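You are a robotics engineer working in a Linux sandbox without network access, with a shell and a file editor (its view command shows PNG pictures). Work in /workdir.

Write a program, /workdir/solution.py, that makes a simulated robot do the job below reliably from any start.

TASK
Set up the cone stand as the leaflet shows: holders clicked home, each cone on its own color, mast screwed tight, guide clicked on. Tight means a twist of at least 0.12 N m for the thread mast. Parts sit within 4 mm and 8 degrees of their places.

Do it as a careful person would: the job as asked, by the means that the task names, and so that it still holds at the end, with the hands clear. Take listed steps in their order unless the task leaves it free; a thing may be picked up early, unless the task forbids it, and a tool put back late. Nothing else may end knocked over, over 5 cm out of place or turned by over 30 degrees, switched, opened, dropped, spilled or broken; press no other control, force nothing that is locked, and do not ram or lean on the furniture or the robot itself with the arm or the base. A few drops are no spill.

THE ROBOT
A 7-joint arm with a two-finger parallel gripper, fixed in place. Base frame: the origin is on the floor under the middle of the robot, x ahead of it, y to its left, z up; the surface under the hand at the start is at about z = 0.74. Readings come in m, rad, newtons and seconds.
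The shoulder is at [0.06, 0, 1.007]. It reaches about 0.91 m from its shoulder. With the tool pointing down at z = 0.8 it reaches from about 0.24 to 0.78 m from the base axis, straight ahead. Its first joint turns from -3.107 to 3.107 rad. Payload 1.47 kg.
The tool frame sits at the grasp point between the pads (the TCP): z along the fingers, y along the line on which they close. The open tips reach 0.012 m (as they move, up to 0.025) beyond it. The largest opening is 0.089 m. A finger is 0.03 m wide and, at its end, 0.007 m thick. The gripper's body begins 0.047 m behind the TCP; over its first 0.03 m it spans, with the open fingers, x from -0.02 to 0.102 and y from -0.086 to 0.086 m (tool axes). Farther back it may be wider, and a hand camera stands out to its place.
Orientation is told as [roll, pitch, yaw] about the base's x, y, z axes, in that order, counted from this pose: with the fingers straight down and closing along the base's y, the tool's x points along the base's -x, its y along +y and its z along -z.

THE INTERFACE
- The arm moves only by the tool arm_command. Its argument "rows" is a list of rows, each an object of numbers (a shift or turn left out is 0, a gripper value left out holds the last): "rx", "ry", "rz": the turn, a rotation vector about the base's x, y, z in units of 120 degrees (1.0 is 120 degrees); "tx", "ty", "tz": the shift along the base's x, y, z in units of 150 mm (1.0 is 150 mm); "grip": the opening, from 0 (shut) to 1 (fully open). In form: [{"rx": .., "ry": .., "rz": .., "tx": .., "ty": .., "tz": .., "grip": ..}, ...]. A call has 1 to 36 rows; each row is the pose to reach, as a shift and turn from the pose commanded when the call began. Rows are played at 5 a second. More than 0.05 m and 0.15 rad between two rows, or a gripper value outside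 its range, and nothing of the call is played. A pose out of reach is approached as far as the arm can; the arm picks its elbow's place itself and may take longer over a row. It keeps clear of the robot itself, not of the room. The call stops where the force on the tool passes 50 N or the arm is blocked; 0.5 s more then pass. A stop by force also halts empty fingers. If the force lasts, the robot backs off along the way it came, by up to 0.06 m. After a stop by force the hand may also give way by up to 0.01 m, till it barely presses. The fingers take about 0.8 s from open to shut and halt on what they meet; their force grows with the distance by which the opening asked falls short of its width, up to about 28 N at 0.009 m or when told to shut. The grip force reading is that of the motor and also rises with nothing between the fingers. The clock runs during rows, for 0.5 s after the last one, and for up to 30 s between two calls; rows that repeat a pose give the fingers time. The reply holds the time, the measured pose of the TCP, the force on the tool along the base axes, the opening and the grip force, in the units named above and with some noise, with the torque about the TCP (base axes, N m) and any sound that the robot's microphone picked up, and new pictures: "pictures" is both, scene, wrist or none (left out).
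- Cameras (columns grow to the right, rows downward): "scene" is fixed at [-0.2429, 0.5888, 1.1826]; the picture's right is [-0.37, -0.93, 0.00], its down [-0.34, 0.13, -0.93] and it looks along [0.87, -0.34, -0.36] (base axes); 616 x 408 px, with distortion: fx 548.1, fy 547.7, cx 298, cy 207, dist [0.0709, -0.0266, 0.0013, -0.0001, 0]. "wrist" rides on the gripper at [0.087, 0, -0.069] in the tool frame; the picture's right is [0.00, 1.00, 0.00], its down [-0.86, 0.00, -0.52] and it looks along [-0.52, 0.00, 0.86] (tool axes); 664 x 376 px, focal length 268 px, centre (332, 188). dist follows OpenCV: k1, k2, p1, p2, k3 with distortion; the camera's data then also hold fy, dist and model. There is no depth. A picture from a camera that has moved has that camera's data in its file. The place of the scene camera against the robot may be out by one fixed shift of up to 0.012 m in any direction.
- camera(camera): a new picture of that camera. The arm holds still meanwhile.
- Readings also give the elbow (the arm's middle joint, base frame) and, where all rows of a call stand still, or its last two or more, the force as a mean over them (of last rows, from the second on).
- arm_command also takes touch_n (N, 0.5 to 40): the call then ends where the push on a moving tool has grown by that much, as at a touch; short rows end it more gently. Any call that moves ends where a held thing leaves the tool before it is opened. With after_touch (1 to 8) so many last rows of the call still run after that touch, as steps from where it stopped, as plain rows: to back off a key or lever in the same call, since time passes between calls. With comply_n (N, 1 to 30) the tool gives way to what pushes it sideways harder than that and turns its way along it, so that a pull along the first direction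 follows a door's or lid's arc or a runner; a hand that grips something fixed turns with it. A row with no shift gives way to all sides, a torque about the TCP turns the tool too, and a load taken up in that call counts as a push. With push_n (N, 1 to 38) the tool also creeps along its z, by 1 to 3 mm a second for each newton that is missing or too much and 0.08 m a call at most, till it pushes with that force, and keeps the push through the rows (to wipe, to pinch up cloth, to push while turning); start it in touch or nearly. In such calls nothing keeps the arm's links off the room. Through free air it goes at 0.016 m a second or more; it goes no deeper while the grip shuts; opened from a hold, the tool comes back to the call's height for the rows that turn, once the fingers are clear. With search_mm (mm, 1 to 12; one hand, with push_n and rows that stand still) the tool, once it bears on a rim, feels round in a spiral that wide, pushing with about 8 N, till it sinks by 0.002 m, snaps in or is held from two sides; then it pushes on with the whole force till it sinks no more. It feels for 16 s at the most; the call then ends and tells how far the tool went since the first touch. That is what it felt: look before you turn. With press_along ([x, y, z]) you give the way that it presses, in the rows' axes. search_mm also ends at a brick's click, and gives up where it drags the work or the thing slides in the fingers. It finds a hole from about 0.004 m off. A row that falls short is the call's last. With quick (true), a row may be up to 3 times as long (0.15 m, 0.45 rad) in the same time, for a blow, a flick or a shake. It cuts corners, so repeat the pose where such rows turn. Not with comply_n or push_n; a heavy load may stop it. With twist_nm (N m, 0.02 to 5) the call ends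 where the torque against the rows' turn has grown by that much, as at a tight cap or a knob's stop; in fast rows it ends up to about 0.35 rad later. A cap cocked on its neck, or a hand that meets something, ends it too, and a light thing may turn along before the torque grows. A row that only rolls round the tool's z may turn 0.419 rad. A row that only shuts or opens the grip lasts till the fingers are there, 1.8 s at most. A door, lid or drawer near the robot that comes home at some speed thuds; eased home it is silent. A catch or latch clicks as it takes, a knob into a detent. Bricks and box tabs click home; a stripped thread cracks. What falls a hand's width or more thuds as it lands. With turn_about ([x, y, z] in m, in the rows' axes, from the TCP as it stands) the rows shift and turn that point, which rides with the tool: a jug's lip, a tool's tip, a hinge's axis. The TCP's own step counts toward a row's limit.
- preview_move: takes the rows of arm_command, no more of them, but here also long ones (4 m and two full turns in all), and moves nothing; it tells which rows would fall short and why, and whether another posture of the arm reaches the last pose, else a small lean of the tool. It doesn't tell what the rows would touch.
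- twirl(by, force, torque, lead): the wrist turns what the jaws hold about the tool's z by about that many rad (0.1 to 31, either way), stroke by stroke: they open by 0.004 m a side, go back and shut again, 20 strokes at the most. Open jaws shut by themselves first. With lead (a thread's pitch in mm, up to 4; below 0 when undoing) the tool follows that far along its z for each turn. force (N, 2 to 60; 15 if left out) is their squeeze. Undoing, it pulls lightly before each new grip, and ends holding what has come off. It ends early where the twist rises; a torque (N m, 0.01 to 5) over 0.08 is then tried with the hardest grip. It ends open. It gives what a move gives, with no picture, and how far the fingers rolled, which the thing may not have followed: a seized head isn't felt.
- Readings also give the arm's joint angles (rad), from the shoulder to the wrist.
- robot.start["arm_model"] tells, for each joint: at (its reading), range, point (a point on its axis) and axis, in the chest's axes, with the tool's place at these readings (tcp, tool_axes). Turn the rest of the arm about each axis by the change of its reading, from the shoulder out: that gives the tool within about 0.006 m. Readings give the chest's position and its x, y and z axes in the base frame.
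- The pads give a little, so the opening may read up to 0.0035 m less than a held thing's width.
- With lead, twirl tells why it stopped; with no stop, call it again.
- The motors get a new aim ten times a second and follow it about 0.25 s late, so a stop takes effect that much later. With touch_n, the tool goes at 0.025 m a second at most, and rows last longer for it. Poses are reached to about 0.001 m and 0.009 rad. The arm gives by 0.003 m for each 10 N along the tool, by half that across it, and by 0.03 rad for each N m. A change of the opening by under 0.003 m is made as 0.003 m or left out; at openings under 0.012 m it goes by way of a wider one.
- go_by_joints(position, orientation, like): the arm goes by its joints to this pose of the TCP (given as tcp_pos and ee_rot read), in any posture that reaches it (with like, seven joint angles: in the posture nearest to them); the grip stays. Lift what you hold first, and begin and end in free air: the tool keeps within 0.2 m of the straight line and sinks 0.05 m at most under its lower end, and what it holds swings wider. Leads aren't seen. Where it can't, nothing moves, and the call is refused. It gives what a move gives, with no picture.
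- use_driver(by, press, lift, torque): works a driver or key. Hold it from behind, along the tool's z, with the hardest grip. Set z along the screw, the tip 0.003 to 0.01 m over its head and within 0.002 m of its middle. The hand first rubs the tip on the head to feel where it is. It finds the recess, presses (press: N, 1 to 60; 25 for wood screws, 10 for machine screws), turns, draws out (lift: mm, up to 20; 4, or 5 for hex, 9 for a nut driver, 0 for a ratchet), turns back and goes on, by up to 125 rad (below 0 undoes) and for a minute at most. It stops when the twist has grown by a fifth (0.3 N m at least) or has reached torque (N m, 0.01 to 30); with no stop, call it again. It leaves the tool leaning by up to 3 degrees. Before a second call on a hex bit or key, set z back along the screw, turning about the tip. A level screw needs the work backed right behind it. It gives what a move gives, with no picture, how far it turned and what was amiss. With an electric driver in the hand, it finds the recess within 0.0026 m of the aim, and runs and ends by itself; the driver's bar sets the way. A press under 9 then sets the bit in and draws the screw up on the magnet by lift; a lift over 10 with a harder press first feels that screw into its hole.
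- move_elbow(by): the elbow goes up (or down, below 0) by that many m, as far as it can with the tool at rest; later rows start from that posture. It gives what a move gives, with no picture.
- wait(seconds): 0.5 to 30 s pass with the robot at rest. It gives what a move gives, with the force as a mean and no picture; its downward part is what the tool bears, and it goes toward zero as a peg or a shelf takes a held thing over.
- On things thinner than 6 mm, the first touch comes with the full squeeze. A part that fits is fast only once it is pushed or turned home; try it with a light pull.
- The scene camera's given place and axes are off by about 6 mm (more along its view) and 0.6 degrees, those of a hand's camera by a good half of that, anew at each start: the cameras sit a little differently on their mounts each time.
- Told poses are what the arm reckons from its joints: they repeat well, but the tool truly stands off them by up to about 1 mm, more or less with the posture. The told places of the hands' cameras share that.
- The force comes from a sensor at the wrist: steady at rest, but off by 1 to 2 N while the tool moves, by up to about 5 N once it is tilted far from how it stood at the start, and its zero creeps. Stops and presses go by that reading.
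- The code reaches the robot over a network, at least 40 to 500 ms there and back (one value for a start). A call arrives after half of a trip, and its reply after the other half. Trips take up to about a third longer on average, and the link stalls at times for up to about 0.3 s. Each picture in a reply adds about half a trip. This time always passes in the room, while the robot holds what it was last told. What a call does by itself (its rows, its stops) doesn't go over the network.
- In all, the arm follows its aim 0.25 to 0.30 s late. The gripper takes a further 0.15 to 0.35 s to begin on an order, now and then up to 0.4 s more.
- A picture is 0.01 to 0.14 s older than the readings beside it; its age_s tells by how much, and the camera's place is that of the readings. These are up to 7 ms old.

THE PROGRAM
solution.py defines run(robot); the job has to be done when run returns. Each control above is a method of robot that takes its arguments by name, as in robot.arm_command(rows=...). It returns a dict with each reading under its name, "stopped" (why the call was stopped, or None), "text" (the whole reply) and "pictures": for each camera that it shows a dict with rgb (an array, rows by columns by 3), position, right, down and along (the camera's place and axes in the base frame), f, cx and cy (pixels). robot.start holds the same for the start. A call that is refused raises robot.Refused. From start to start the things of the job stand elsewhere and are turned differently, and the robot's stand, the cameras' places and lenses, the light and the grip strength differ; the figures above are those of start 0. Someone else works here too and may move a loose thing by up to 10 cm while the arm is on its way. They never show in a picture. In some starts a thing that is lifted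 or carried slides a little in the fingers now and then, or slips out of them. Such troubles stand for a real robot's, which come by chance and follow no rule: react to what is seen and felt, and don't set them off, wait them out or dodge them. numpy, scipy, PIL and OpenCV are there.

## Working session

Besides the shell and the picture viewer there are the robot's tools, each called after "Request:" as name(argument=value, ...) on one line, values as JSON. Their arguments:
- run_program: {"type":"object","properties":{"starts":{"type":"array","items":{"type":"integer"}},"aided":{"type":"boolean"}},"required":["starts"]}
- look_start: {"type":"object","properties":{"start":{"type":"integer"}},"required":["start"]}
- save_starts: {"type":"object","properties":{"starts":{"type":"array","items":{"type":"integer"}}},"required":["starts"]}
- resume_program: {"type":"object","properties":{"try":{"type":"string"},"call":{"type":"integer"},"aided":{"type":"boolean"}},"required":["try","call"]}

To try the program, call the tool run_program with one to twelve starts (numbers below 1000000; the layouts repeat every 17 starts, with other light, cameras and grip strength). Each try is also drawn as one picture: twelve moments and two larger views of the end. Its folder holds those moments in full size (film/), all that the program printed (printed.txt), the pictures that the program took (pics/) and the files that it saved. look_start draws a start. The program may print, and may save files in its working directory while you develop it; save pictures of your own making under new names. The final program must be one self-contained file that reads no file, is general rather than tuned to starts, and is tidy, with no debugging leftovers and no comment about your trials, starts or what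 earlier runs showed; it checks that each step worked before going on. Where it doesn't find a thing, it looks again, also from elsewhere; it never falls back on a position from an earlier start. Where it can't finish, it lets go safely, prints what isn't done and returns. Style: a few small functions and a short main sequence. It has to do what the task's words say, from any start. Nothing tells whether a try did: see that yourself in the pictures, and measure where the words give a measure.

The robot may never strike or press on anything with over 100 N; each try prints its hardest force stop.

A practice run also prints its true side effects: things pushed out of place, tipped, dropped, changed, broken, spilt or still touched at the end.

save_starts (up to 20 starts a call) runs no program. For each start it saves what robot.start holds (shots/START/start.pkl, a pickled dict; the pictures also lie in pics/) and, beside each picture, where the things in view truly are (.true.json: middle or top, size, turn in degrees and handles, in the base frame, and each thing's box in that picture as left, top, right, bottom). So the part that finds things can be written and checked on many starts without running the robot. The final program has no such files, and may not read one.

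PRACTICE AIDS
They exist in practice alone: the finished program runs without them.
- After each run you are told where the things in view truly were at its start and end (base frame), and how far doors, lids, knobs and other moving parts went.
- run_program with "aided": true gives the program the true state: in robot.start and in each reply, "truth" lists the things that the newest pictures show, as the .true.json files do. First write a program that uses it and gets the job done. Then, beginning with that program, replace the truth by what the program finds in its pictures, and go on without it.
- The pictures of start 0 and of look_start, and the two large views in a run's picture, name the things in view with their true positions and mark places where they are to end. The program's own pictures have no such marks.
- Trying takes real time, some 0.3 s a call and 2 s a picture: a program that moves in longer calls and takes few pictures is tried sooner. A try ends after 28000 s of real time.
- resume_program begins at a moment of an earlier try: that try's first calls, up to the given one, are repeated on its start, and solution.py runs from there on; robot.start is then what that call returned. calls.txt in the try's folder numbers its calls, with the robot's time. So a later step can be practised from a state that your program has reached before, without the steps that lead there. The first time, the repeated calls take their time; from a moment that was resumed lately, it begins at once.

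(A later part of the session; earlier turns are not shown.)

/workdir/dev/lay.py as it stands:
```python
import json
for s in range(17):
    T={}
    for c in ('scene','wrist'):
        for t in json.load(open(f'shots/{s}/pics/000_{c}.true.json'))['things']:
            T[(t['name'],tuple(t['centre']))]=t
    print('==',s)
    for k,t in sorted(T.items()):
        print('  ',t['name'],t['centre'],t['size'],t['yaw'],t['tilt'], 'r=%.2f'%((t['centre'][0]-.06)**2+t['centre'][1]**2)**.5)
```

View /workdir/dev/m0_0.png

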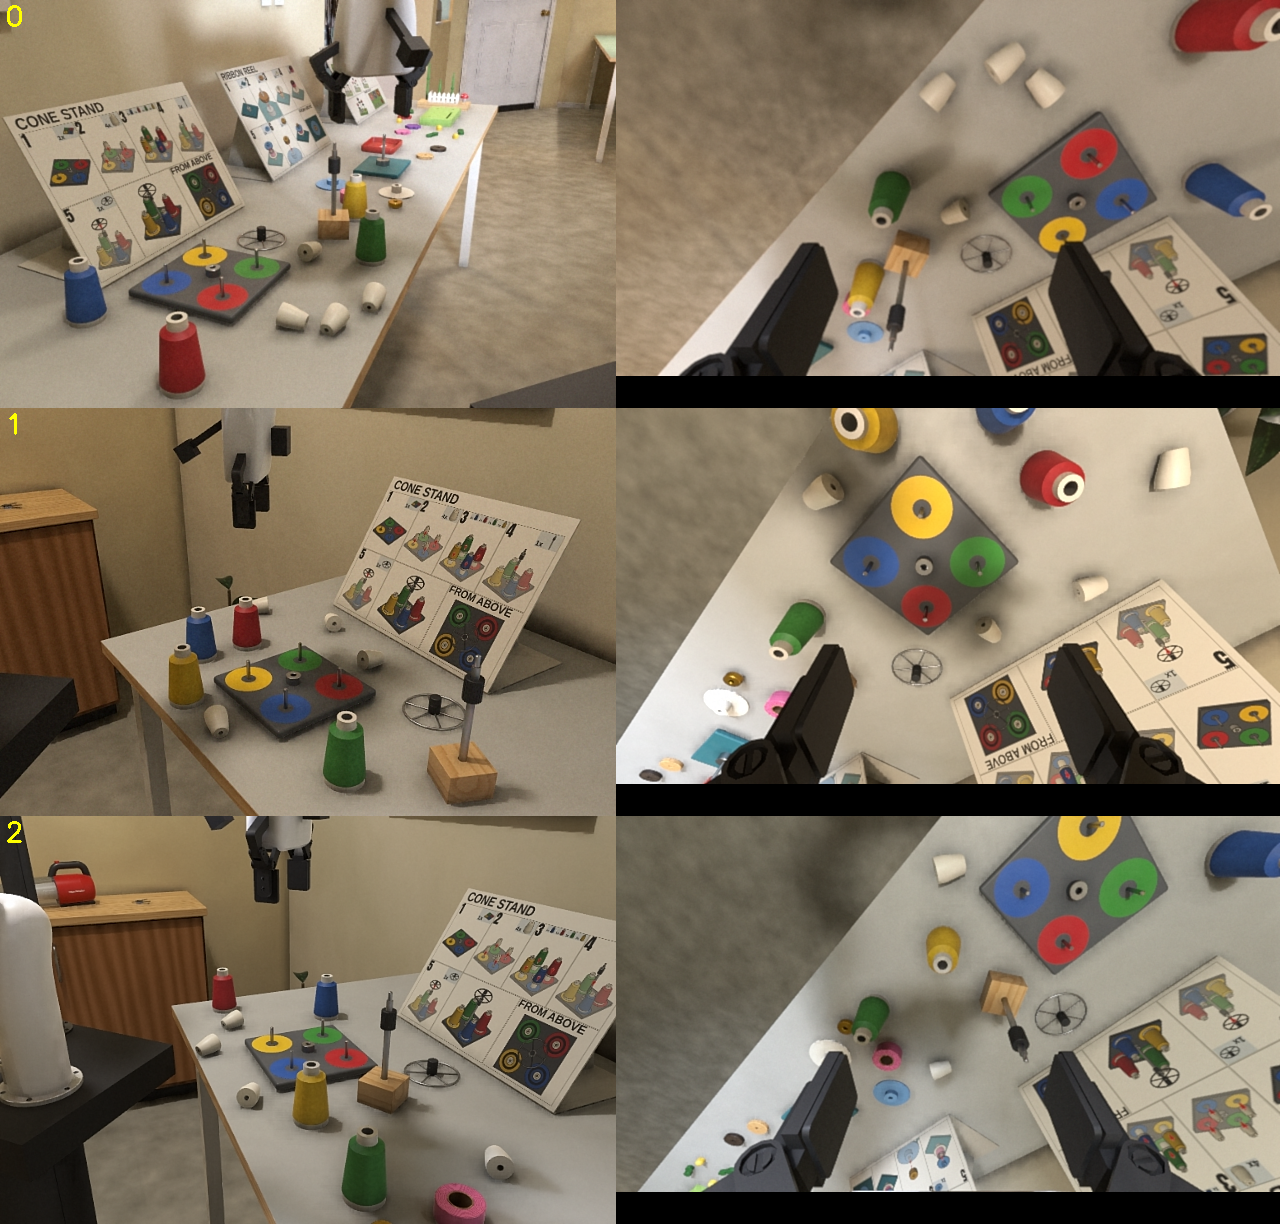

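View /workdir/dev/m0_3.png

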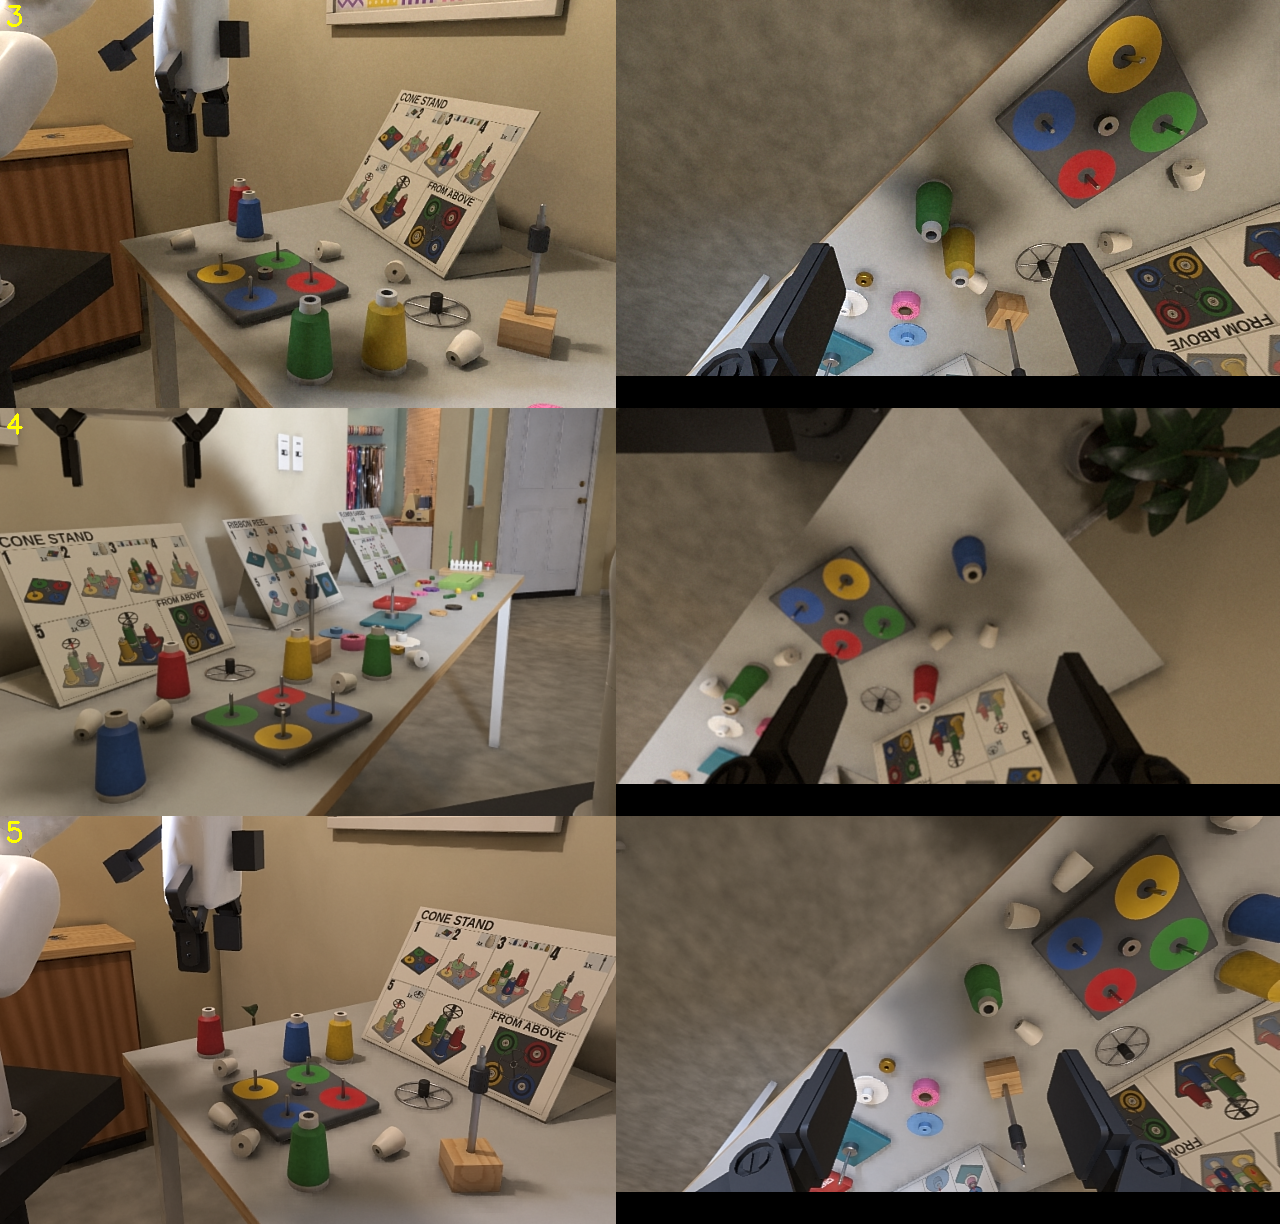

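View /workdir/dev/m1_0.png

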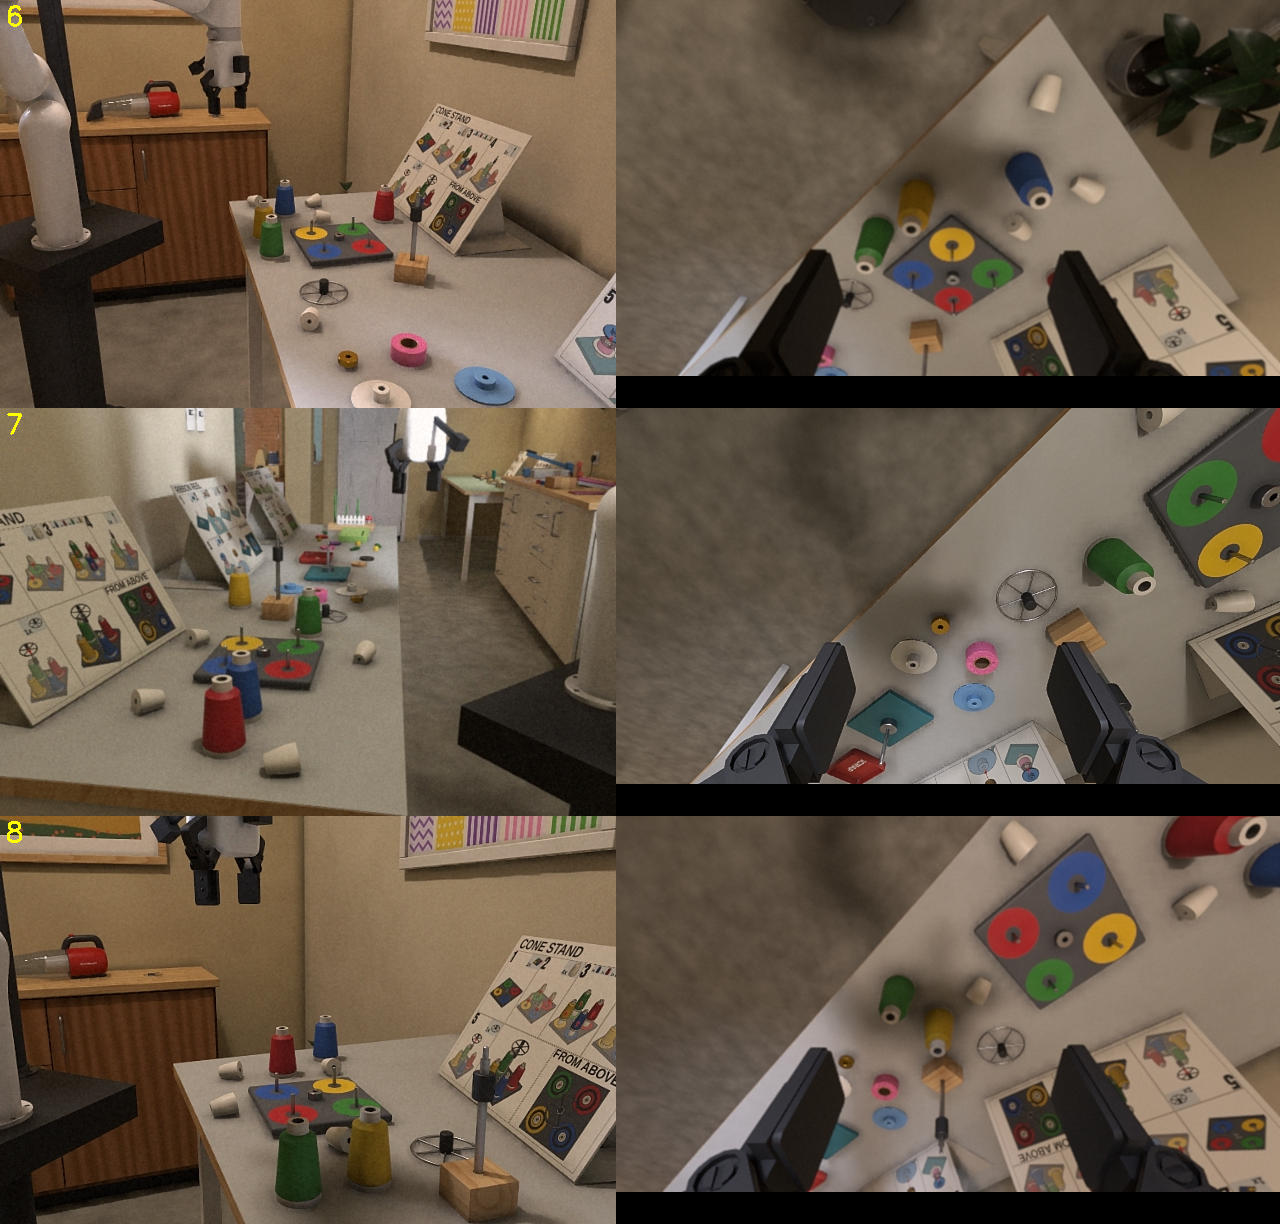

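View /workdir/dev/m1_3.png

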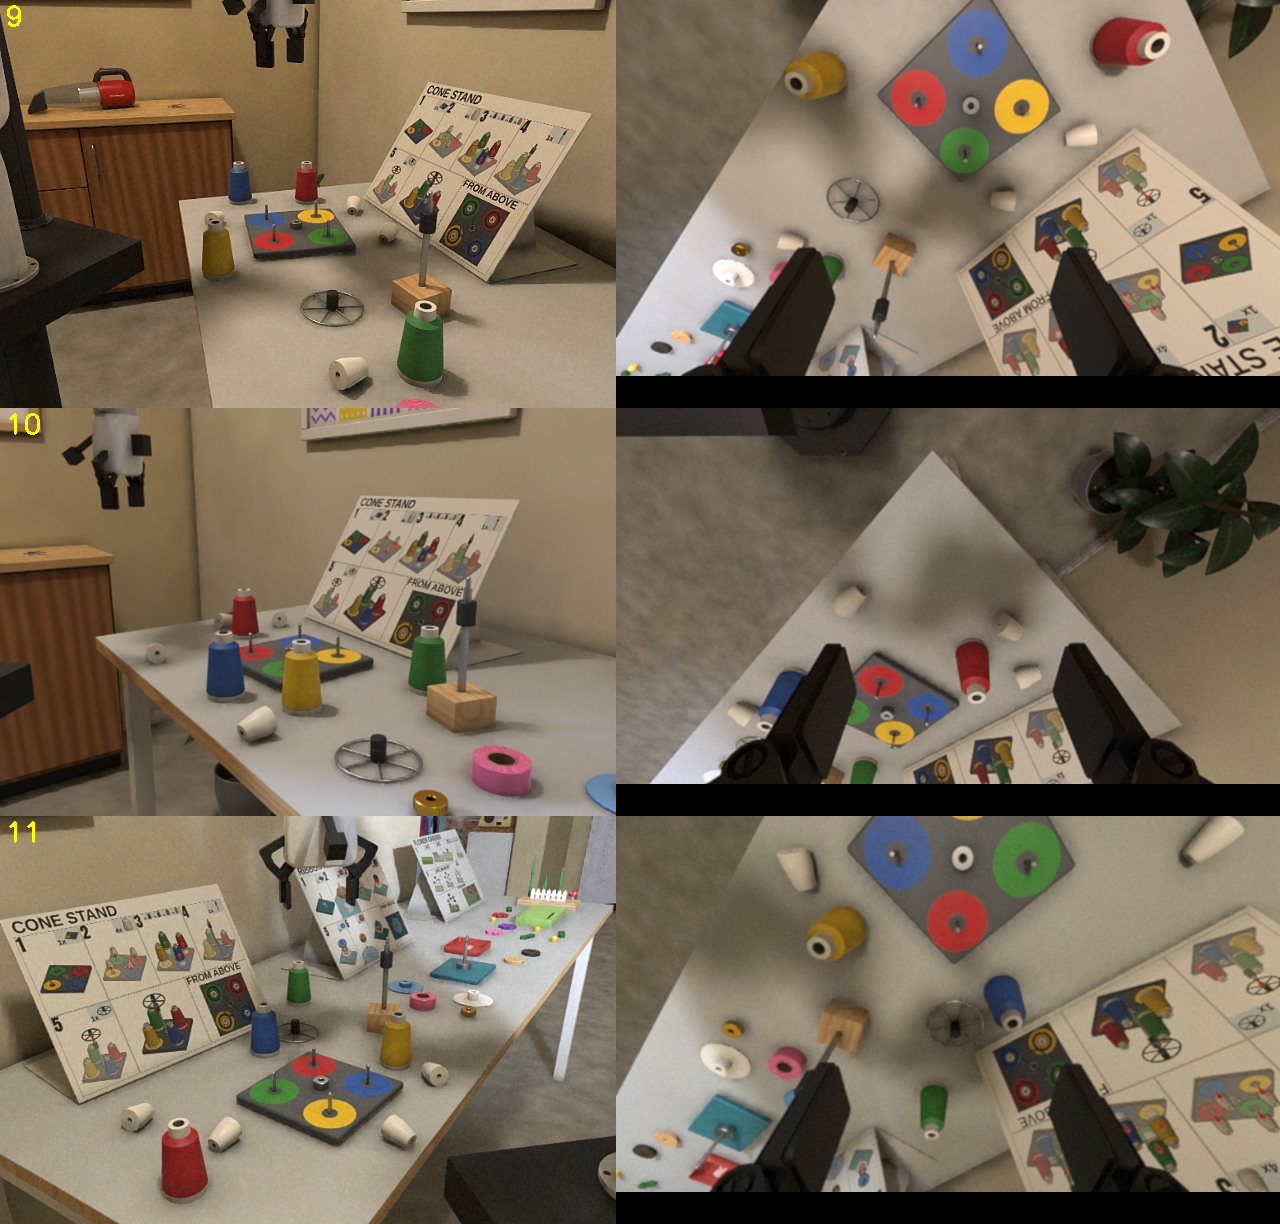

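View /workdir/dev/m2_0.png

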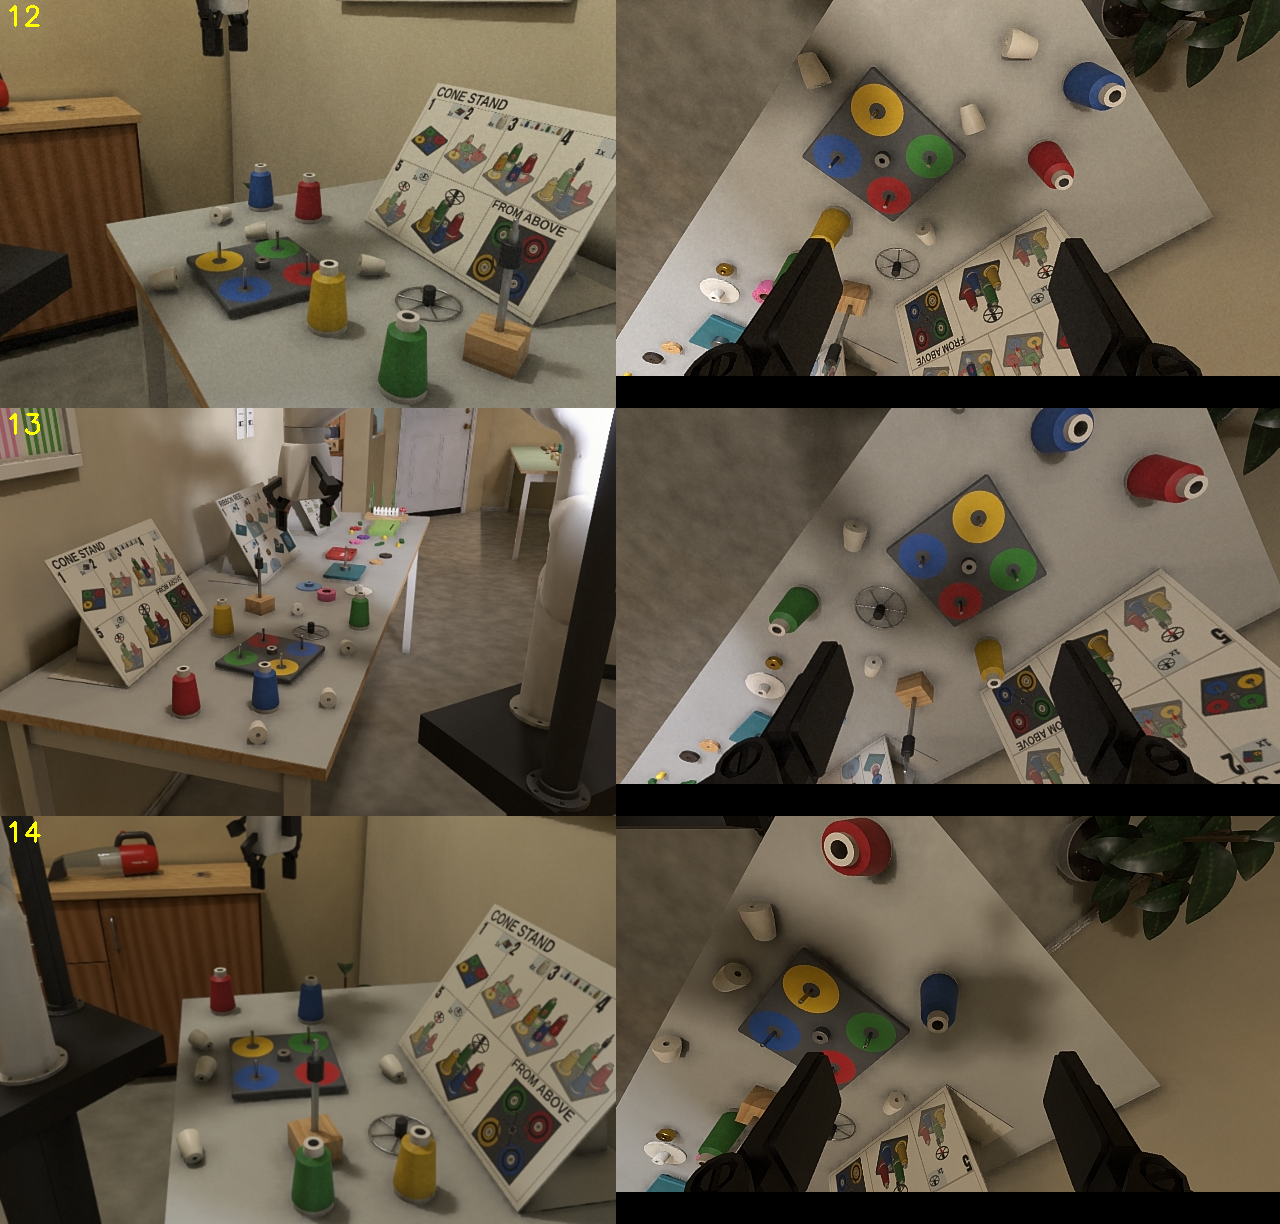

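```bash
cd /workdir; python3 dev/lay.py | tail -n +91 | sed -e 's/\[0.055, 0.055, 0.094\]//; s/\[0.033, 0.033, 0.04\]//; s/serger //' 
```

```text
   thread mast [0.816, 0.266, 0.835] [0.022, 0.022, 0.179] -167.0 0 r=0.80
   yellow cone [0.448, 0.265, 0.787]  -12.0 0 r=0.47
== 7
   blue cone [0.321, 0.488, 0.787]  122.0 0 r=0.55
   cone holder [0.175, 0.521, 0.755]  63.0 100 r=0.53
   cone holder [0.373, 0.215, 0.755]  116.0 100 r=0.38
   cone holder [0.417, 0.586, 0.755]  -86.0 100 r=0.69
   cone holder [0.619, 0.411, 0.755]  -74.0 100 r=0.69
   cone stand base [0.462, 0.365, 0.765] [0.19, 0.19, 0.051] 135.0 0 r=0.54
   green cone [0.545, 0.206, 0.787]  1.0 0 r=0.53
   mast block [0.678, 0.191, 0.76] [0.06, 0.06, 0.04] -48.0 0 r=0.65
   red cone [0.26, 0.55, 0.787]  -172.0 0 r=0.59
   satin ribbon roll [0.735, 0.043, 0.752] [0.056, 0.056, 0.025] -135.0 0 r=0.68
   thread guide [0.616, 0.107, 0.754] [0.097, 0.097, 0.029] -125.0 0 r=0.57
   thread mast [0.678, 0.191, 0.835] [0.022, 0.022, 0.179] -138.0 0 r=0.65
   thumb nut [0.665, -0.028, 0.747] [0.03, 0.03, 0.015] -135.0 0 r=0.61
   white reel flange [0.742, -0.078, 0.751] [0.084, 0.084, 0.022] -135.0 0 r=0.69
   yellow cone [0.795, 0.22, 0.787]  27.0 0 r=0.77
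== 8
   blue cone [0.423, 0.512, 0.787]  75.0 0 r=0.63
   cone holder [0.304, 0.321, 0.755]  -164.0 100 r=0.40
   cone holder [0.391, 0.162, 0.755]  -134.0 100 r=0.37
   cone holder [0.468, 0.427, 0.755]  136.0 100 r=0.59
   cone holder [0.605, 0.128, 0.755]  151.0 100 r=0.56
   cone stand base [0.516, 0.245, 0.765] [0.19, 0.19, 0.051] -139.0 0 r=0.52
   green cone [0.607, -0.01, 0.787]  3.0 0 r=0.55
   red cone [0.386, 0.382, 0.787]  39.0 0 r=0.50
   thread guide [0.74, 0.177, 0.754] [0.097, 0.097, 0.029] -143.0 0 r=0.70
   thread mast [0.796, 0.06, 0.835] [0.022, 0.022, 0.179] -138.0 0 r=0.74
   yellow cone [0.671, 0.056, 0.787]  -68.0 0 r=0.61
== 9
   blue cone [0.202, 0.489, 0.787]  -45.0 0 r=0.51
   cone holder [0.24, 0.35, 0.755]  101.0 100 r=0.39
   cone holder [0.463, 0.551, 0.755]  -72.0 100 r=0.68
   cone holder [0.58, 0.446, 0.755]  -93.0 100 r=0.69
   cone holder [0.675, 0.05, 0.755]  65.0 100 r=0.62
   cone stand base [0.413, 0.383, 0.765] [0.19, 0.19, 0.051] -140.0 0 r=0.52
   green cone [0.743, 0.106, 0.787]  167.0 0 r=0.69
   leaflet [0.676, 0.576, 0.873] [0.42, 0.193, 0.265] -40.0 0 r=0.84
   red cone [0.338, 0.566, 0.787]  -21.0 0 r=0.63
   thread guide [0.589, 0.181, 0.754] [0.097, 0.097, 0.029] -86.0 0 r=0.56
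   thread mast [0.703, 0.245, 0.835] [0.022, 0.022, 0.179] -122.0 0 r=0.69
   yellow cone [0.373, 0.185, 0.787]  -60.0 0 r=0.36
== 10
   blue cone [0.53, 0.137, 0.787]  -105.0 0 r=0.49
   cone holder [0.358, 0.27, 0.755]  128.0 100 r=0.40
   cone holder [0.411, 0.496, 0.755]  51.0 100 r=0.61
   cone holder [0.511, 0.539, 0.755]  111.0 100 r=0.70
   cone holder [0.607, 0.019, 0.755]  -130.0 100 r=0.55
   cone stand base [0.596, 0.294, 0.765] [0.19, 0.19, 0.051] 138.0 0 r=0.61
   green cone [0.811, 0.215, 0.787]  -133.0 0 r=0.78
   red cone [0.467, 0.444, 0.787]  75.0 0 r=0.60
   thread guide [0.754, -0.01, 0.754] [0.097, 0.097, 0.029] 38.0 0 r=0.69
   thread mast [0.849, 0.115, 0.835] [0.022, 0.022, 0.179] -148.0 0 r=0.80
   yellow cone [0.645, 0.112, 0.787]  -19.0 0 r=0.60
== 11
   blue cone [0.521, 0.407, 0.787]  142.0 0 r=0.61
   cone holder [0.208, 0.265, 0.755]  -150.0 100 r=0.30
   cone holder [0.252, 0.501, 0.755]  135.0 100 r=0.54
   cone holder [0.329, 0.616, 0.755]  -35.0 100 r=0.67
   cone holder [0.358, 0.152, 0.755]  3.0 100 r=0.33
   cone stand base [0.345, 0.343, 0.765] [0.19, 0.19, 0.051] -49.0 0 r=0.45
   green cone [0.748, 0.3, 0.787]  113.0 0 r=0.75
   leaflet [0.6, 0.598, 0.873] [0.42, 0.193, 0.265] -54.0 0 r=0.81
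   mast block [0.578, 0.161, 0.76] [0.06, 0.06, 0.04] -22.0 0 r=0.54
   red cone [0.173, 0.552, 0.787]  99.0 0 r=0.56
   thread guide [0.589, 0.338, 0.754] [0.097, 0.097, 0.029] -136.0 0 r=0.63
   thread mast [0.578, 0.161, 0.835] [0.022, 0.022, 0.179] -112.0 0 r=0.54
   yellow cone [0.425, 0.191, 0.787]  -133.0 0 r=0.41
== 12
   blue cone [0.395, 0.533, 0.787]  101.0 0 r=0.63
   cone holder [0.348, 0.437, 0.755]  78.0 100 r=0.52
   cone holder [0.377, 0.158, 0.755]  -161.0 100 r=0.35
   cone holder [0.443, 0.376, 0.755]  -159.0 100 r=0.54
   cone holder [0.669, 0.302, 0.755]  18.0 100 r=0.68
   cone stand base [0.506, 0.239, 0.765] [0.19, 0.19, 0.051] -45.0 0 r=0.51
   green cone [0.749, 0.034, 0.787]  -146.0 0 r=0.69
   red cone [0.508, 0.499, 0.787]  145.0 0 r=0.67
   thread guide [0.763, 0.233, 0.754] [0.097, 0.097, 0.029] -131.0 0 r=0.74
   thread mast [0.851, 0.128, 0.835] [0.022, 0.022, 0.179] -110.0 0 r=0.80
   yellow cone [0.637, 0.131, 0.787]  110.0 0 r=0.59
== 13
   blue cone [0.328, 0.466, 0.787]  73.0 0 r=0.54
   cone holder [0.239, 0.522, 0.755]  -22.0 100 r=0.55
   cone holder [0.284, 0.349, 0.755]  -29.0 100 r=0.41
   cone holder [0.466, 0.189, 0.755]  -22.0 100 r=0.45
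   cone holder [0.743, 0.174, 0.755]  -22.0 100 r=0.70
   cone stand base [0.51, 0.366, 0.765] [0.19, 0.19, 0.051] -54.0 0 r=0.58
   green cone [0.582, 0.075, 0.787]  -132.0 0 r=0.53
   red cone [0.384, 0.609, 0.787]  147.0 0 r=0.69
   thread guide [0.605, 0.208, 0.754] [0.097, 0.097, 0.029] 140.0 0 r=0.58
   thread mast [0.809, 0.26, 0.835] [0.022, 0.022, 0.179] -157.0 0 r=0.79
   yellow cone [0.701, 0.411, 0.787]  -172.0 0 r=0.76
== 14
   blue cone [0.36, 0.442, 0.787]  -164.0 0 r=0.53
   cone holder [0.262, 0.224, 0.755]  -5.0 100 r=0.30
   cone holder [0.339, 0.155, 0.755]  -61.0 100 r=0.32
   cone holder [0.466, 0.001, 0.755]  -31.0 100 r=0.41
   cone holder [0.598, 0.35, 0.755]  -31.0 100 r=0.64
   cone stand base [0.428, 0.262, 0.765] [0.19, 0.19, 0.051] -46.0 0 r=0.45
   green cone [0.652, 0.032, 0.787]  149.0 0 r=0.59
   red cone [0.184, 0.365, 0.787]  -98.0 0 r=0.39
   thread guide [0.683, 0.214, 0.754] [0.097, 0.097, 0.029] -140.0 0 r=0.66
   thread mast [0.602, 0.108, 0.835] [0.022, 0.022, 0.179] -124.0 0 r=0.55
   yellow cone [0.746, 0.127, 0.787]  101.0 0 r=0.70
== 15
   blue cone [0.263, 0.52, 0.787]  -98.0 0 r=0.56
   cone holder [0.198, 0.31, 0.755]  -113.0 100 r=0.34
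   cone holder [0.211, 0.405, 0.755]  145.0 100 r=0.43
   cone holder [0.516, 0.379, 0.755]  119.0 100 r=0.59
   cone holder [0.569, 0.045, 0.755]  -68.0 100 r=0.51
   cone stand base [0.415, 0.268, 0.765] [0.19, 0.19, 0.051] -48.0 0 r=0.44
   green cone [0.594, -0.07, 0.787]  -8.0 0 r=0.54
   red cone [0.316, 0.426, 0.787]  159.0 0 r=0.50
   thread guide [0.638, 0.229, 0.754] [0.097, 0.097, 0.029] -136.0 0 r=0.62
   thread mast [0.673, 0.128, 0.835] [0.022, 0.022, 0.179] -133.0 0 r=0.63
   yellow cone [0.506, 0.134, 0.787]  31.0 0 r=0.47
== 16
   blue cone [0.588, 0.334, 0.787]  54.0 0 r=0.62
   cone holder [0.243, 0.28, 0.755]  155.0 100 r=0.33
   cone holder [0.4, 0.301, 0.755]  -139.0 100 r=0.45
   cone holder [0.442, 0.471, 0.755]  -80.0 100 r=0.61
   cone holder [0.513, 0.007, 0.755]  -5.0 100 r=0.45
   cone stand base [0.495, 0.196, 0.765] [0.19, 0.19, 0.051] -47.0 0 r=0.48
   green cone [0.611, -0.034, 0.787]  -143.0 0 r=0.55
   mast block [0.781, 0.069, 0.76] [0.06, 0.06, 0.04] -40.0 0 r=0.72
   red cone [0.226, 0.393, 0.787]  -158.0 0 r=0.43
   satin ribbon roll [0.806, -0.099, 0.752] [0.056, 0.056, 0.025] -135.0 0 r=0.75
   thread guide [0.693, 0.13, 0.754] [0.097, 0.097, 0.029] -144.0 0 r=0.65
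   thread mast [0.781, 0.07, 0.835] [0.022, 0.022, 0.179] -130.0 0 r=0.72
   thumb nut [0.735, -0.17, 0.747] [0.03, 0.03, 0.015] -135.0 0 r=0.70
   yellow cone [0.732, -0.051, 0.787]  30.0 0 r=0.67
```

```bash
cd /workdir; cat > dev/base.py <<'E'
import numpy as np, cv2, pickle, os, sys
from scipy.spatial.transform import Rotation as Rot
R0=np.diag([-1.,1,-1])
def rv(v): return Rot.from_rotvec(v).as_matrix()
def toolR(yaw,lean=0.):
    # camera on the side opposite to heading `yaw`; lean>0 tips the fingers towards the camera side (camera up)
    return rv([0,0,yaw])@rv([0,lean,0])@R0
class Arm:
    def __init__(s,robot):
        s.robot=robot; s.r=robot.start; s.n=0; s.log=[]
    @property
    def p(s): return np.array(s.r['tcp_pos'])
    @property
    def R(s): return Rot.from_euler('xyz',s.r['ee_rot']).as_matrix()@R0
    def call(s,name,**k):
        s.r=getattr(s.robot,name)(**k); s.n+=1
        return s.r
    def rows(s,p,R,grip=None,step=.04,turn=.13):
        d=np.array(p)-s.p; w=Rot.from_matrix(R@s.R.T).as_rotvec()
        n=int(max(1,np.ceil(np.linalg.norm(d)/step),np.ceil(np.linalg.norm(w)/turn)))
        out=[]
        for i in range(1,n+1):
            t=d*i/n/.15; r=w*i/n/np.radians(120)
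            row=dict(tx=t[0],ty=t[1],tz=t[2],rx=r[0],ry=r[1],rz=r[2])
            if grip is not None: row['grip']=grip
            out.append({k:float(v) for k,v in row.items()})
        return out
    def move(s,p,R=None,grip=None,step=.04,turn=.13,**k):
        R=s.R if R is None else R
        rows=s.rows(p,R,grip,step,turn)
        while len(rows)>35:
            s.call('arm_command',rows=rows[:30]); rows=s.rows(p,R,grip,step,turn)
        s.call('arm_command',rows=rows+rows[-1:],**k)
        print(s.n,'move',np.round(p,4),'err',np.round((s.p-p)*1000,1),np.round(np.degrees(Rot.from_matrix(R@s.R.T).magnitude()),2),s.r['stopped'],'F',s.r['ft_force'],'w',s.r['grip_width'],s.r['finger_force'],'q',s.r['joint angles'])
        return s.r
    def grip(s,w):
        s.call('arm_command',rows=[dict(grip=float(np.clip(w/.089,0,1)))]*2)
        print(s.n,'grip',w,s.r['grip_width'],s.r['finger_force'],s.r['ft_force'])
    def shot(s,cam='wrist'):
        r=s.robot.camera(camera=cam); s.n+=1
        s.log.append({k:v for k,v in r.items()})
        pickle.dump(s.log,open('log.pkl','wb'))
        return r
    def look(s,target,dist,yaw,lean=0.):
        R=toolR(yaw,lean)
        c=np.array(target)-dist*(R@np.array([-.516,0,.856]))
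        s.move(c-R@np.array([.087,0,-.069]),R)
        return s.shot()
E
cat dev/base.py > solution.py; cat >> solution.py <<'E'
def run(robot):
    print(os.getcwd(), os.listdir('.'), os.path.exists('/workdir/dev/base.py'))
    a=Arm(robot)
    T=robot.start['truth']
    print(type(T), T)
    r=a.move(a.p+[0,0,.02]); print(r['text']); print(r.keys())
    a.look([.77,.49,.88],.30,np.radians(41),np.radians(-15))
    a.look([.77+.06,.49-.07,.88],.22,np.radians(41),np.radians(-15))
    a.look([.77-.06,.49+.07,.88],.22,np.radians(41),np.radians(-15))
    a.move([.5,.25,1.0],toolR(.5))
    for yaw in (.5,2.,-1):
        a.look([.53,.233,.755],.22,yaw,np.radians(25))
    a.shot('scene')
    a.move([.5,.25,1.0],toolR(.5))
    a.look([.57,.478,.755],.2,1.5)
    a.look([.57,.478,.755],.15,1.5,.3)
    a.move([.5,.25,1.0],toolR(.5))
    a.look([.751,.209,.755],.2,.3)
    a.move([.5,.15,1.0],toolR(0))
    a.look([.77,.054,.88],.22,0,-.3)
    r=robot.preview_move(rows=a.rows([.9,.054,.88],toolR(0))); print(r)
E
```

```text
(no output)
```

Request:
run_program(starts=[1], aided=true)

```text
start 1: the program ran to its end; ended at 36 s after 27 calls; force stops 0; side effects: none; picture: runs/003_start1/film.png
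truly, at the start (base frame, m): cone stand base middle [0.53, 0.233, 0.765], turned -45.0 degrees; yellow serger cone middle [0.368, 0.183, 0.787], turned -171.0 degrees; green serger cone middle [0.626, 0.041, 0.787], turned 143.0 degrees; red serger cone middle [0.419, 0.379, 0.787], turned -50.0 degrees; blue serger cone middle [0.349, 0.322, 0.787], turned -151.0 degrees; thread mast middle [0.77, 0.054, 0.835], turned -160.0 degrees; thread guide middle [0.751, 0.209, 0.754], turned -142.0 degrees; cone holder middle [0.653, 0.335, 0.755], turned 39.0 degrees; cone holder middle [0.57, 0.478, 0.755], turned 107.0 degrees; cone holder middle [0.41, 0.529, 0.755], turned -168.0 degrees; cone holder middle [0.44, 0.112, 0.755], turned -63.0 degrees; leaflet middle [0.772, 0.492, 0.873], turned -49.0 degrees
truly, at the end (base frame, m): cone stand base middle [0.53, 0.233, 0.765], turned -45.0 degrees; yellow serger cone middle [0.368, 0.183, 0.787], turned -171.0 degrees; green serger cone middle [0.626, 0.041, 0.787], turned 143.0 degrees; red serger cone middle [0.419, 0.379, 0.787], turned -50.0 degrees; blue serger cone middle [0.349, 0.322, 0.787], turned -151.0 degrees; thread mast middle [0.77, 0.054, 0.835], turned -160.0 degrees; thread guide middle [0.751, 0.209, 0.754], turned -142.0 degrees; cone holder middle [0.653, 0.335, 0.755], turned 39.0 degrees; cone holder middle [0.57, 0.478, 0.755], turned 107.0 degrees; cone holder middle [0.41, 0.529, 0.755], turned -168.0 degrees; cone holder middle [0.44, 0.112, 0.755], turned -63.0 degrees; mast block middle [0.77, 0.054, 0.76], turned -70.0 degrees; satin ribbon roll middle [0.841, -0.063, 0.752], turned -135.0 degrees; thumb nut middle [0.771, -0.134, 0.747], turned -135.0 degrees; white reel flange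 middle [0.849, -0.184, 0.751], turned -135.0 degrees; blue reel flange middle [0.962, -0.071, 0.748], turned -135.0 degrees
short: row 3, 4, 5, 6 (row 3: the arm is stretched; short by 0.006 m and 0.0 rad; no clear posture reaches the last pose from here)', 'would fall short': 'row 3, 4, 5, 6 (row 3: the arm is stretched; short by 0.006 m and 0.0 rad; no clear posture reaches the last pose from here)', 'truth': [{'name': 'cone stand base', 'centre': [0.53, 0.233, 0.765], 'size': [0.19, 0.19, 0.051], 'yaw': -45.0, 'tilt': 0, 'foot_top_z': [0.74, 0.791]}, {'name': 'yellow serger cone', 'centre': [0.368, 0.183, 0.787], 'size': [0.055, 0.055, 0.094], 'yaw': -171.0, 'tilt': 0, 'foot_top_z': [0.74, 0.834]}, {'name': 'green serger cone', 'centre': [0.626, 0.041, 0.787], 'size': [0.055, 0.055, 0.094], 'yaw': 143.0, 'tilt': 0, 'foot_top_z': [0.74, 0.834]}, {'name': 'red serger cone', 'centre': [0.419, 0.379, 0.787], 'size': [0.055, 0.055, 0.094], 'yaw': -50.0, 'tilt': 0, 'foot_top_z': [0.74, 0.834]}, {'name': 'blue serger cone', 'centre': [0.349, 0.322, 0.787], 'size': [0.055, 0.055, 0.094], 'yaw': -151.0, 'tilt': 0, 'foot_top_z': [0.74, 0.834]}, {'name': 'thread mast', 'centre': [0.77, 0.054, 0.835], 'size': [0.022, 0.022, 0.179], 'yaw': -160.0, 'tilt': 0, 'foot_top_z': [0.746, 0.925]}, {'name': 'thread guide', 'centre': [0.751, 0.209, 0.754], 'size': [0.097, 0.097, 0.029], 'yaw': -142.0, 'tilt': 0, 'foot_top_z': [0.739, 0.768]}, {'name': 'cone holder', 'centre': [0.653, 0.335, 0.755], 'size': [0.033, 0.033, 0.04], 'yaw': 39.0, 'tilt': 100, 'foot_top_z': [0.735, 0.775]}, {'name': 'cone holder', 'centre': [0.57, 0.478, 0.755], 'size': [0.033, 0.033, 0.04], 'yaw': 107.0, 'tilt': 100, 'foot_top_z': [0.735, 0.775]}, {'name': 'cone holder', 'centre': [0.44, 0.112, 0.755], 'size': [0.033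, 0.033, 0.04], 'yaw': -63.0, 'tilt': 100, 'foot_top_z': [0.735, 0.775]}, {'name': 'mast block', 'centre': [0.77, 0.054, 0.76], 'size': [0.06, 0.06, 0.04], 'yaw': -70.0, 'tilt': 0, 'foot_top_z': [0.74, 0.78]}, {'name': 'satin ribbon roll', 'centre': [0.841, -0.063, 0.752], 'size': [0.056, 0.056, 0.025], 'yaw': -135.0, 'tilt': 0, 'foot_top_z': [0.74, 0.765]}, {'name': 'thumb nut', 'centre': [0.771, -0.134, 0.747], 'size': [0.03, 0.03, 0.015], 'yaw': -135.0, 'tilt': 0, 'foot_top_z': [0.74, 0.755]}, {'name': 'white reel flange', 'centre': [0.849, -0.184, 0.751], 'size': [0.084, 0.084, 0.022], 'yaw': -135.0, 'tilt': 0, 'foot_top_z': [0.74, 0.762]}, {'name': 'blue reel flange', 'centre': [0.962, -0.071, 0.748], 'size': [0.084, 0.084, 0.016], 'yaw': -135.0, 'tilt': 0, 'foot_top_z': [0.74, 0.756]}], 'pictures': {}}
```

```bash
cd /workdir; ls -R runs/003_start1 | head -70; cut -c1-400 runs/003_start1/printed.txt; cat runs/003_start1/calls.txt | cut -c1-200 | head
```

```text
runs/003_start1:
calls.txt
film
film.png
log.pkl
pics
printed.txt
solution.py

runs/003_start1/film:
00_0s.png
01_5s.png
02_5s.png
03_10s.png
04_17s.png
05_18s.png
06_18s.png
07_24s.png
08_30s.png
09_36s.png
10_36s.png
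11_36s.png

runs/003_start1/pics:
000_scene.json
000_scene.png
000_wrist.json
000_wrist.png
003_wrist.json
003_wrist.png
005_wrist.json
005_wrist.png
008_wrist.json
008_wrist.png
012_wrist.json
012_wrist.png
014_wrist.json
014_wrist.png
017_wrist.json
017_wrist.png
018_scene.json
018_scene.png
022_wrist.json
022_wrist.png
024_wrist.json
024_wrist.png
028_wrist.json
028_wrist.png
032_wrist.json
032_wrist.png
/workdir/runs/003_start1 ['.link', 'solution.py', 'printed.txt', 'pics'] True
<class 'list'> [{'name': 'cone stand base', 'centre': [0.53, 0.233, 0.765], 'size': [0.19, 0.19, 0.051], 'yaw': -45.0, 'tilt': 0, 'foot_top_z': [0.74, 0.791]}, {'name': 'yellow serger cone', 'centre': [0.368, 0.183, 0.787], 'size': [0.055, 0.055, 0.094], 'yaw': -171.0, 'tilt': 0, 'foot_top_z': [0.74, 0.834]}, {'name': 'green serger cone', 'centre': [0.626, 0.041, 0.787], 'size': [0.055, 0.055, 0.0
1 move [0.4639 0.2645 1.0454] err [-0.1 -0.4  0. ] 0.11 None F [0.1, 0.8, 0.2] w 0.0888 0.0 q [0.524, 0.01, 0.056, 1.803, 0.0, 1.328, -2.562]
time: 1.0
tcp_pos: [0.4638, 0.2641, 1.0454]
ee_rot: [0.0, 0.0, 0.0]
ft_force: [0.1, 0.8, 0.2]
moment: [-0.12, 0.01, 0.0]
grip_width: 0.0888
finger_force: 0.0
joint angles: [0.524, 0.01, 0.056, 1.803, 0.0, 1.328, -2.562]
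elbow: [0.1068, 0.03, 1.2989]
joints allow a turn about the tool's z of: [5.585, -0.349]
chest position: [-0.0, -0.0001, 1.007]
chest axes: [[1.0, 0.0, 0.0], [0.0, 1.0, 0.0], [0.0, 0.0, 1.0]]
dict_keys(['stopped', 'text', 'time', 'tcp_pos', 'ee_rot', 'ft_force', 'moment', 'grip_width', 'finger_force', 'joint angles', 'elbow', "joints allow a turn about the tool's z of", 'chest position', 'chest axes', 'truth', 'pictures'])
2 move [0.6839 0.4151 1.0439] err [-17.1 -12.1  -0.9] 3.26 None F [0.4, -0.1, 0.3] w 0.0888 0.0 q [0.41, 1.049, 0.897, 0.396, -0.789, 1.578, -3.075]
4 move [0.7874 0.3829 0.9884] err [-117.    19.1   51.5] 3.15 None F [0.0, 0.0, 0.1] w 0.0888 0.1 q [0.405, 1.054, 0.894, 0.401, -0.785, 1.566, -3.082]
6 move [0.6674 0.5229 0.9884] err [   0.9 -112.3   46.3] 2.94 None F [-0.3, 0.3, -0.5] w 0.0888 0.1 q [0.421, 1.061, 0.885, 0.401, -0.785, 1.553, -3.072]
8 move [0.5  0.25 1.  ] err [ 0.2  0.4 -0.2] 0.29 None F [0.2, -0.1, 0.2] w 0.0888 0.0 q [-0.723, 0.696, 1.614, 1.78, -0.705, 1.435, -2.621]
9 move [0.5532 0.2457 0.8743] err [ 0.1 -0.5  0.3] 0.24 None F [0.1, 0.6, 0.6] w 0.0888 0.1 q [-0.099, 1.047, 1.093, 1.14, -0.74, 1.831, -2.78]
11 move [0.519  0.257  0.8743] err [20.8 -7.9 -0.3] 52.6 None F [-0.3, 0.5, 0.6] w 0.0888 0.0 q [-0.147, 1.501, 1.826, 1.283, -1.534, 2.269, -3.06]
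13 move [0.5443 0.2108 0.8743] err [-0.2  0.3 -0. ] 0.28 None F [0.7, -0.1, 0.6] w 0.0888 0.1 q [-0.735, 1.735, 1.897, 1.73, -1.276, 1.735, -1.091]
16 move [0.5  0.25 1.  ] err [ 0.3  0.  -0.5] 0.24 None F [-0.1, -0.1, 0.2] w 0.0888 0.0 q [-0.482, 1.422, 2.073, 1.703, -1.33, 2.044, -2.323]
17 move [0.5689 0.4618 0.8572] err [-21.6 -67.4  45. ] 17.94 None F [0.0, -0.1, 0.4] w 0.0888 0.0 q [-0.063, 1.48, 1.854, 1.316, -1.552, 1.864, -3.06]
19 move [0.5719 0.5047 0.8089] err [ -25.  -109.1   93.5] 24.88 None F [0.0, -0.3, 0.2] w 0.0888 0.1 q [-0.059, 1.48, 1.852, 1.312, -1.552, 1.862, -3.06]
21 move [0.5  0.25 1.  ] err [ 0.3 -0.5 -0.2] 0.31 None F [0.1, -0.2, -0.1] w 0.0888 0.1 q [-0.49, 1.428, 2.077, 1.716, -1.333, 2.037, -2.323]
22 move [0.7355 0.2042 0.8572] err [-0.2  0.5  0.1] 0.24 None F [-0.1, 0.5, 0.1] w 0.0888 0.0 q [-0.075, 1.48, 1.775, 0.689, -1.67, 1.773, -2.824]
24 move [0.5  0.15 1.  ] err [0.3 0.1 0.1] 0.27 None F [0.1, 0.0, 0.1] w 0.0888 0.1 q [-0.754, 1.47, 2.131, 1.859, -1.286, 2.072, -1.937]
25 move [0.7094 0.054  0.9862] err [-0.7 -0.8 -0.4] 0.3 None F [-0.2, 0.1, -0.1] w 0.0888 0.0 q [-0.733, 1.478, 2.002, 1.478, -1.724, 1.785, -2.426]
{'stopped': None, 'text': 'would fall short: row 3, 4, 5, 6 (row 3: the arm is stretched; short by 0.006 m and 0.0 rad; no clear posture reaches the last pose from here)', 'would fall short': 'row 3, 4, 5, 6 (row 3: the arm is stretched; short by 0.006 m and 0.0 rad; no clear posture reaches the last pose from here)', 'truth': [{'name': 'cone stand base', 'centre': [0.53, 0.233, 0.765], 'size': [0
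1 1.0 s arm_command
2 3.7 s arm_command
3 3.8 s camera
4 4.8 s arm_command
5 5.0 s camera
6 6.0 s arm_command
7 6.2 s camera
8 8.6 s arm_command
9 10.3 s arm_command
10 10.5 s camera
```

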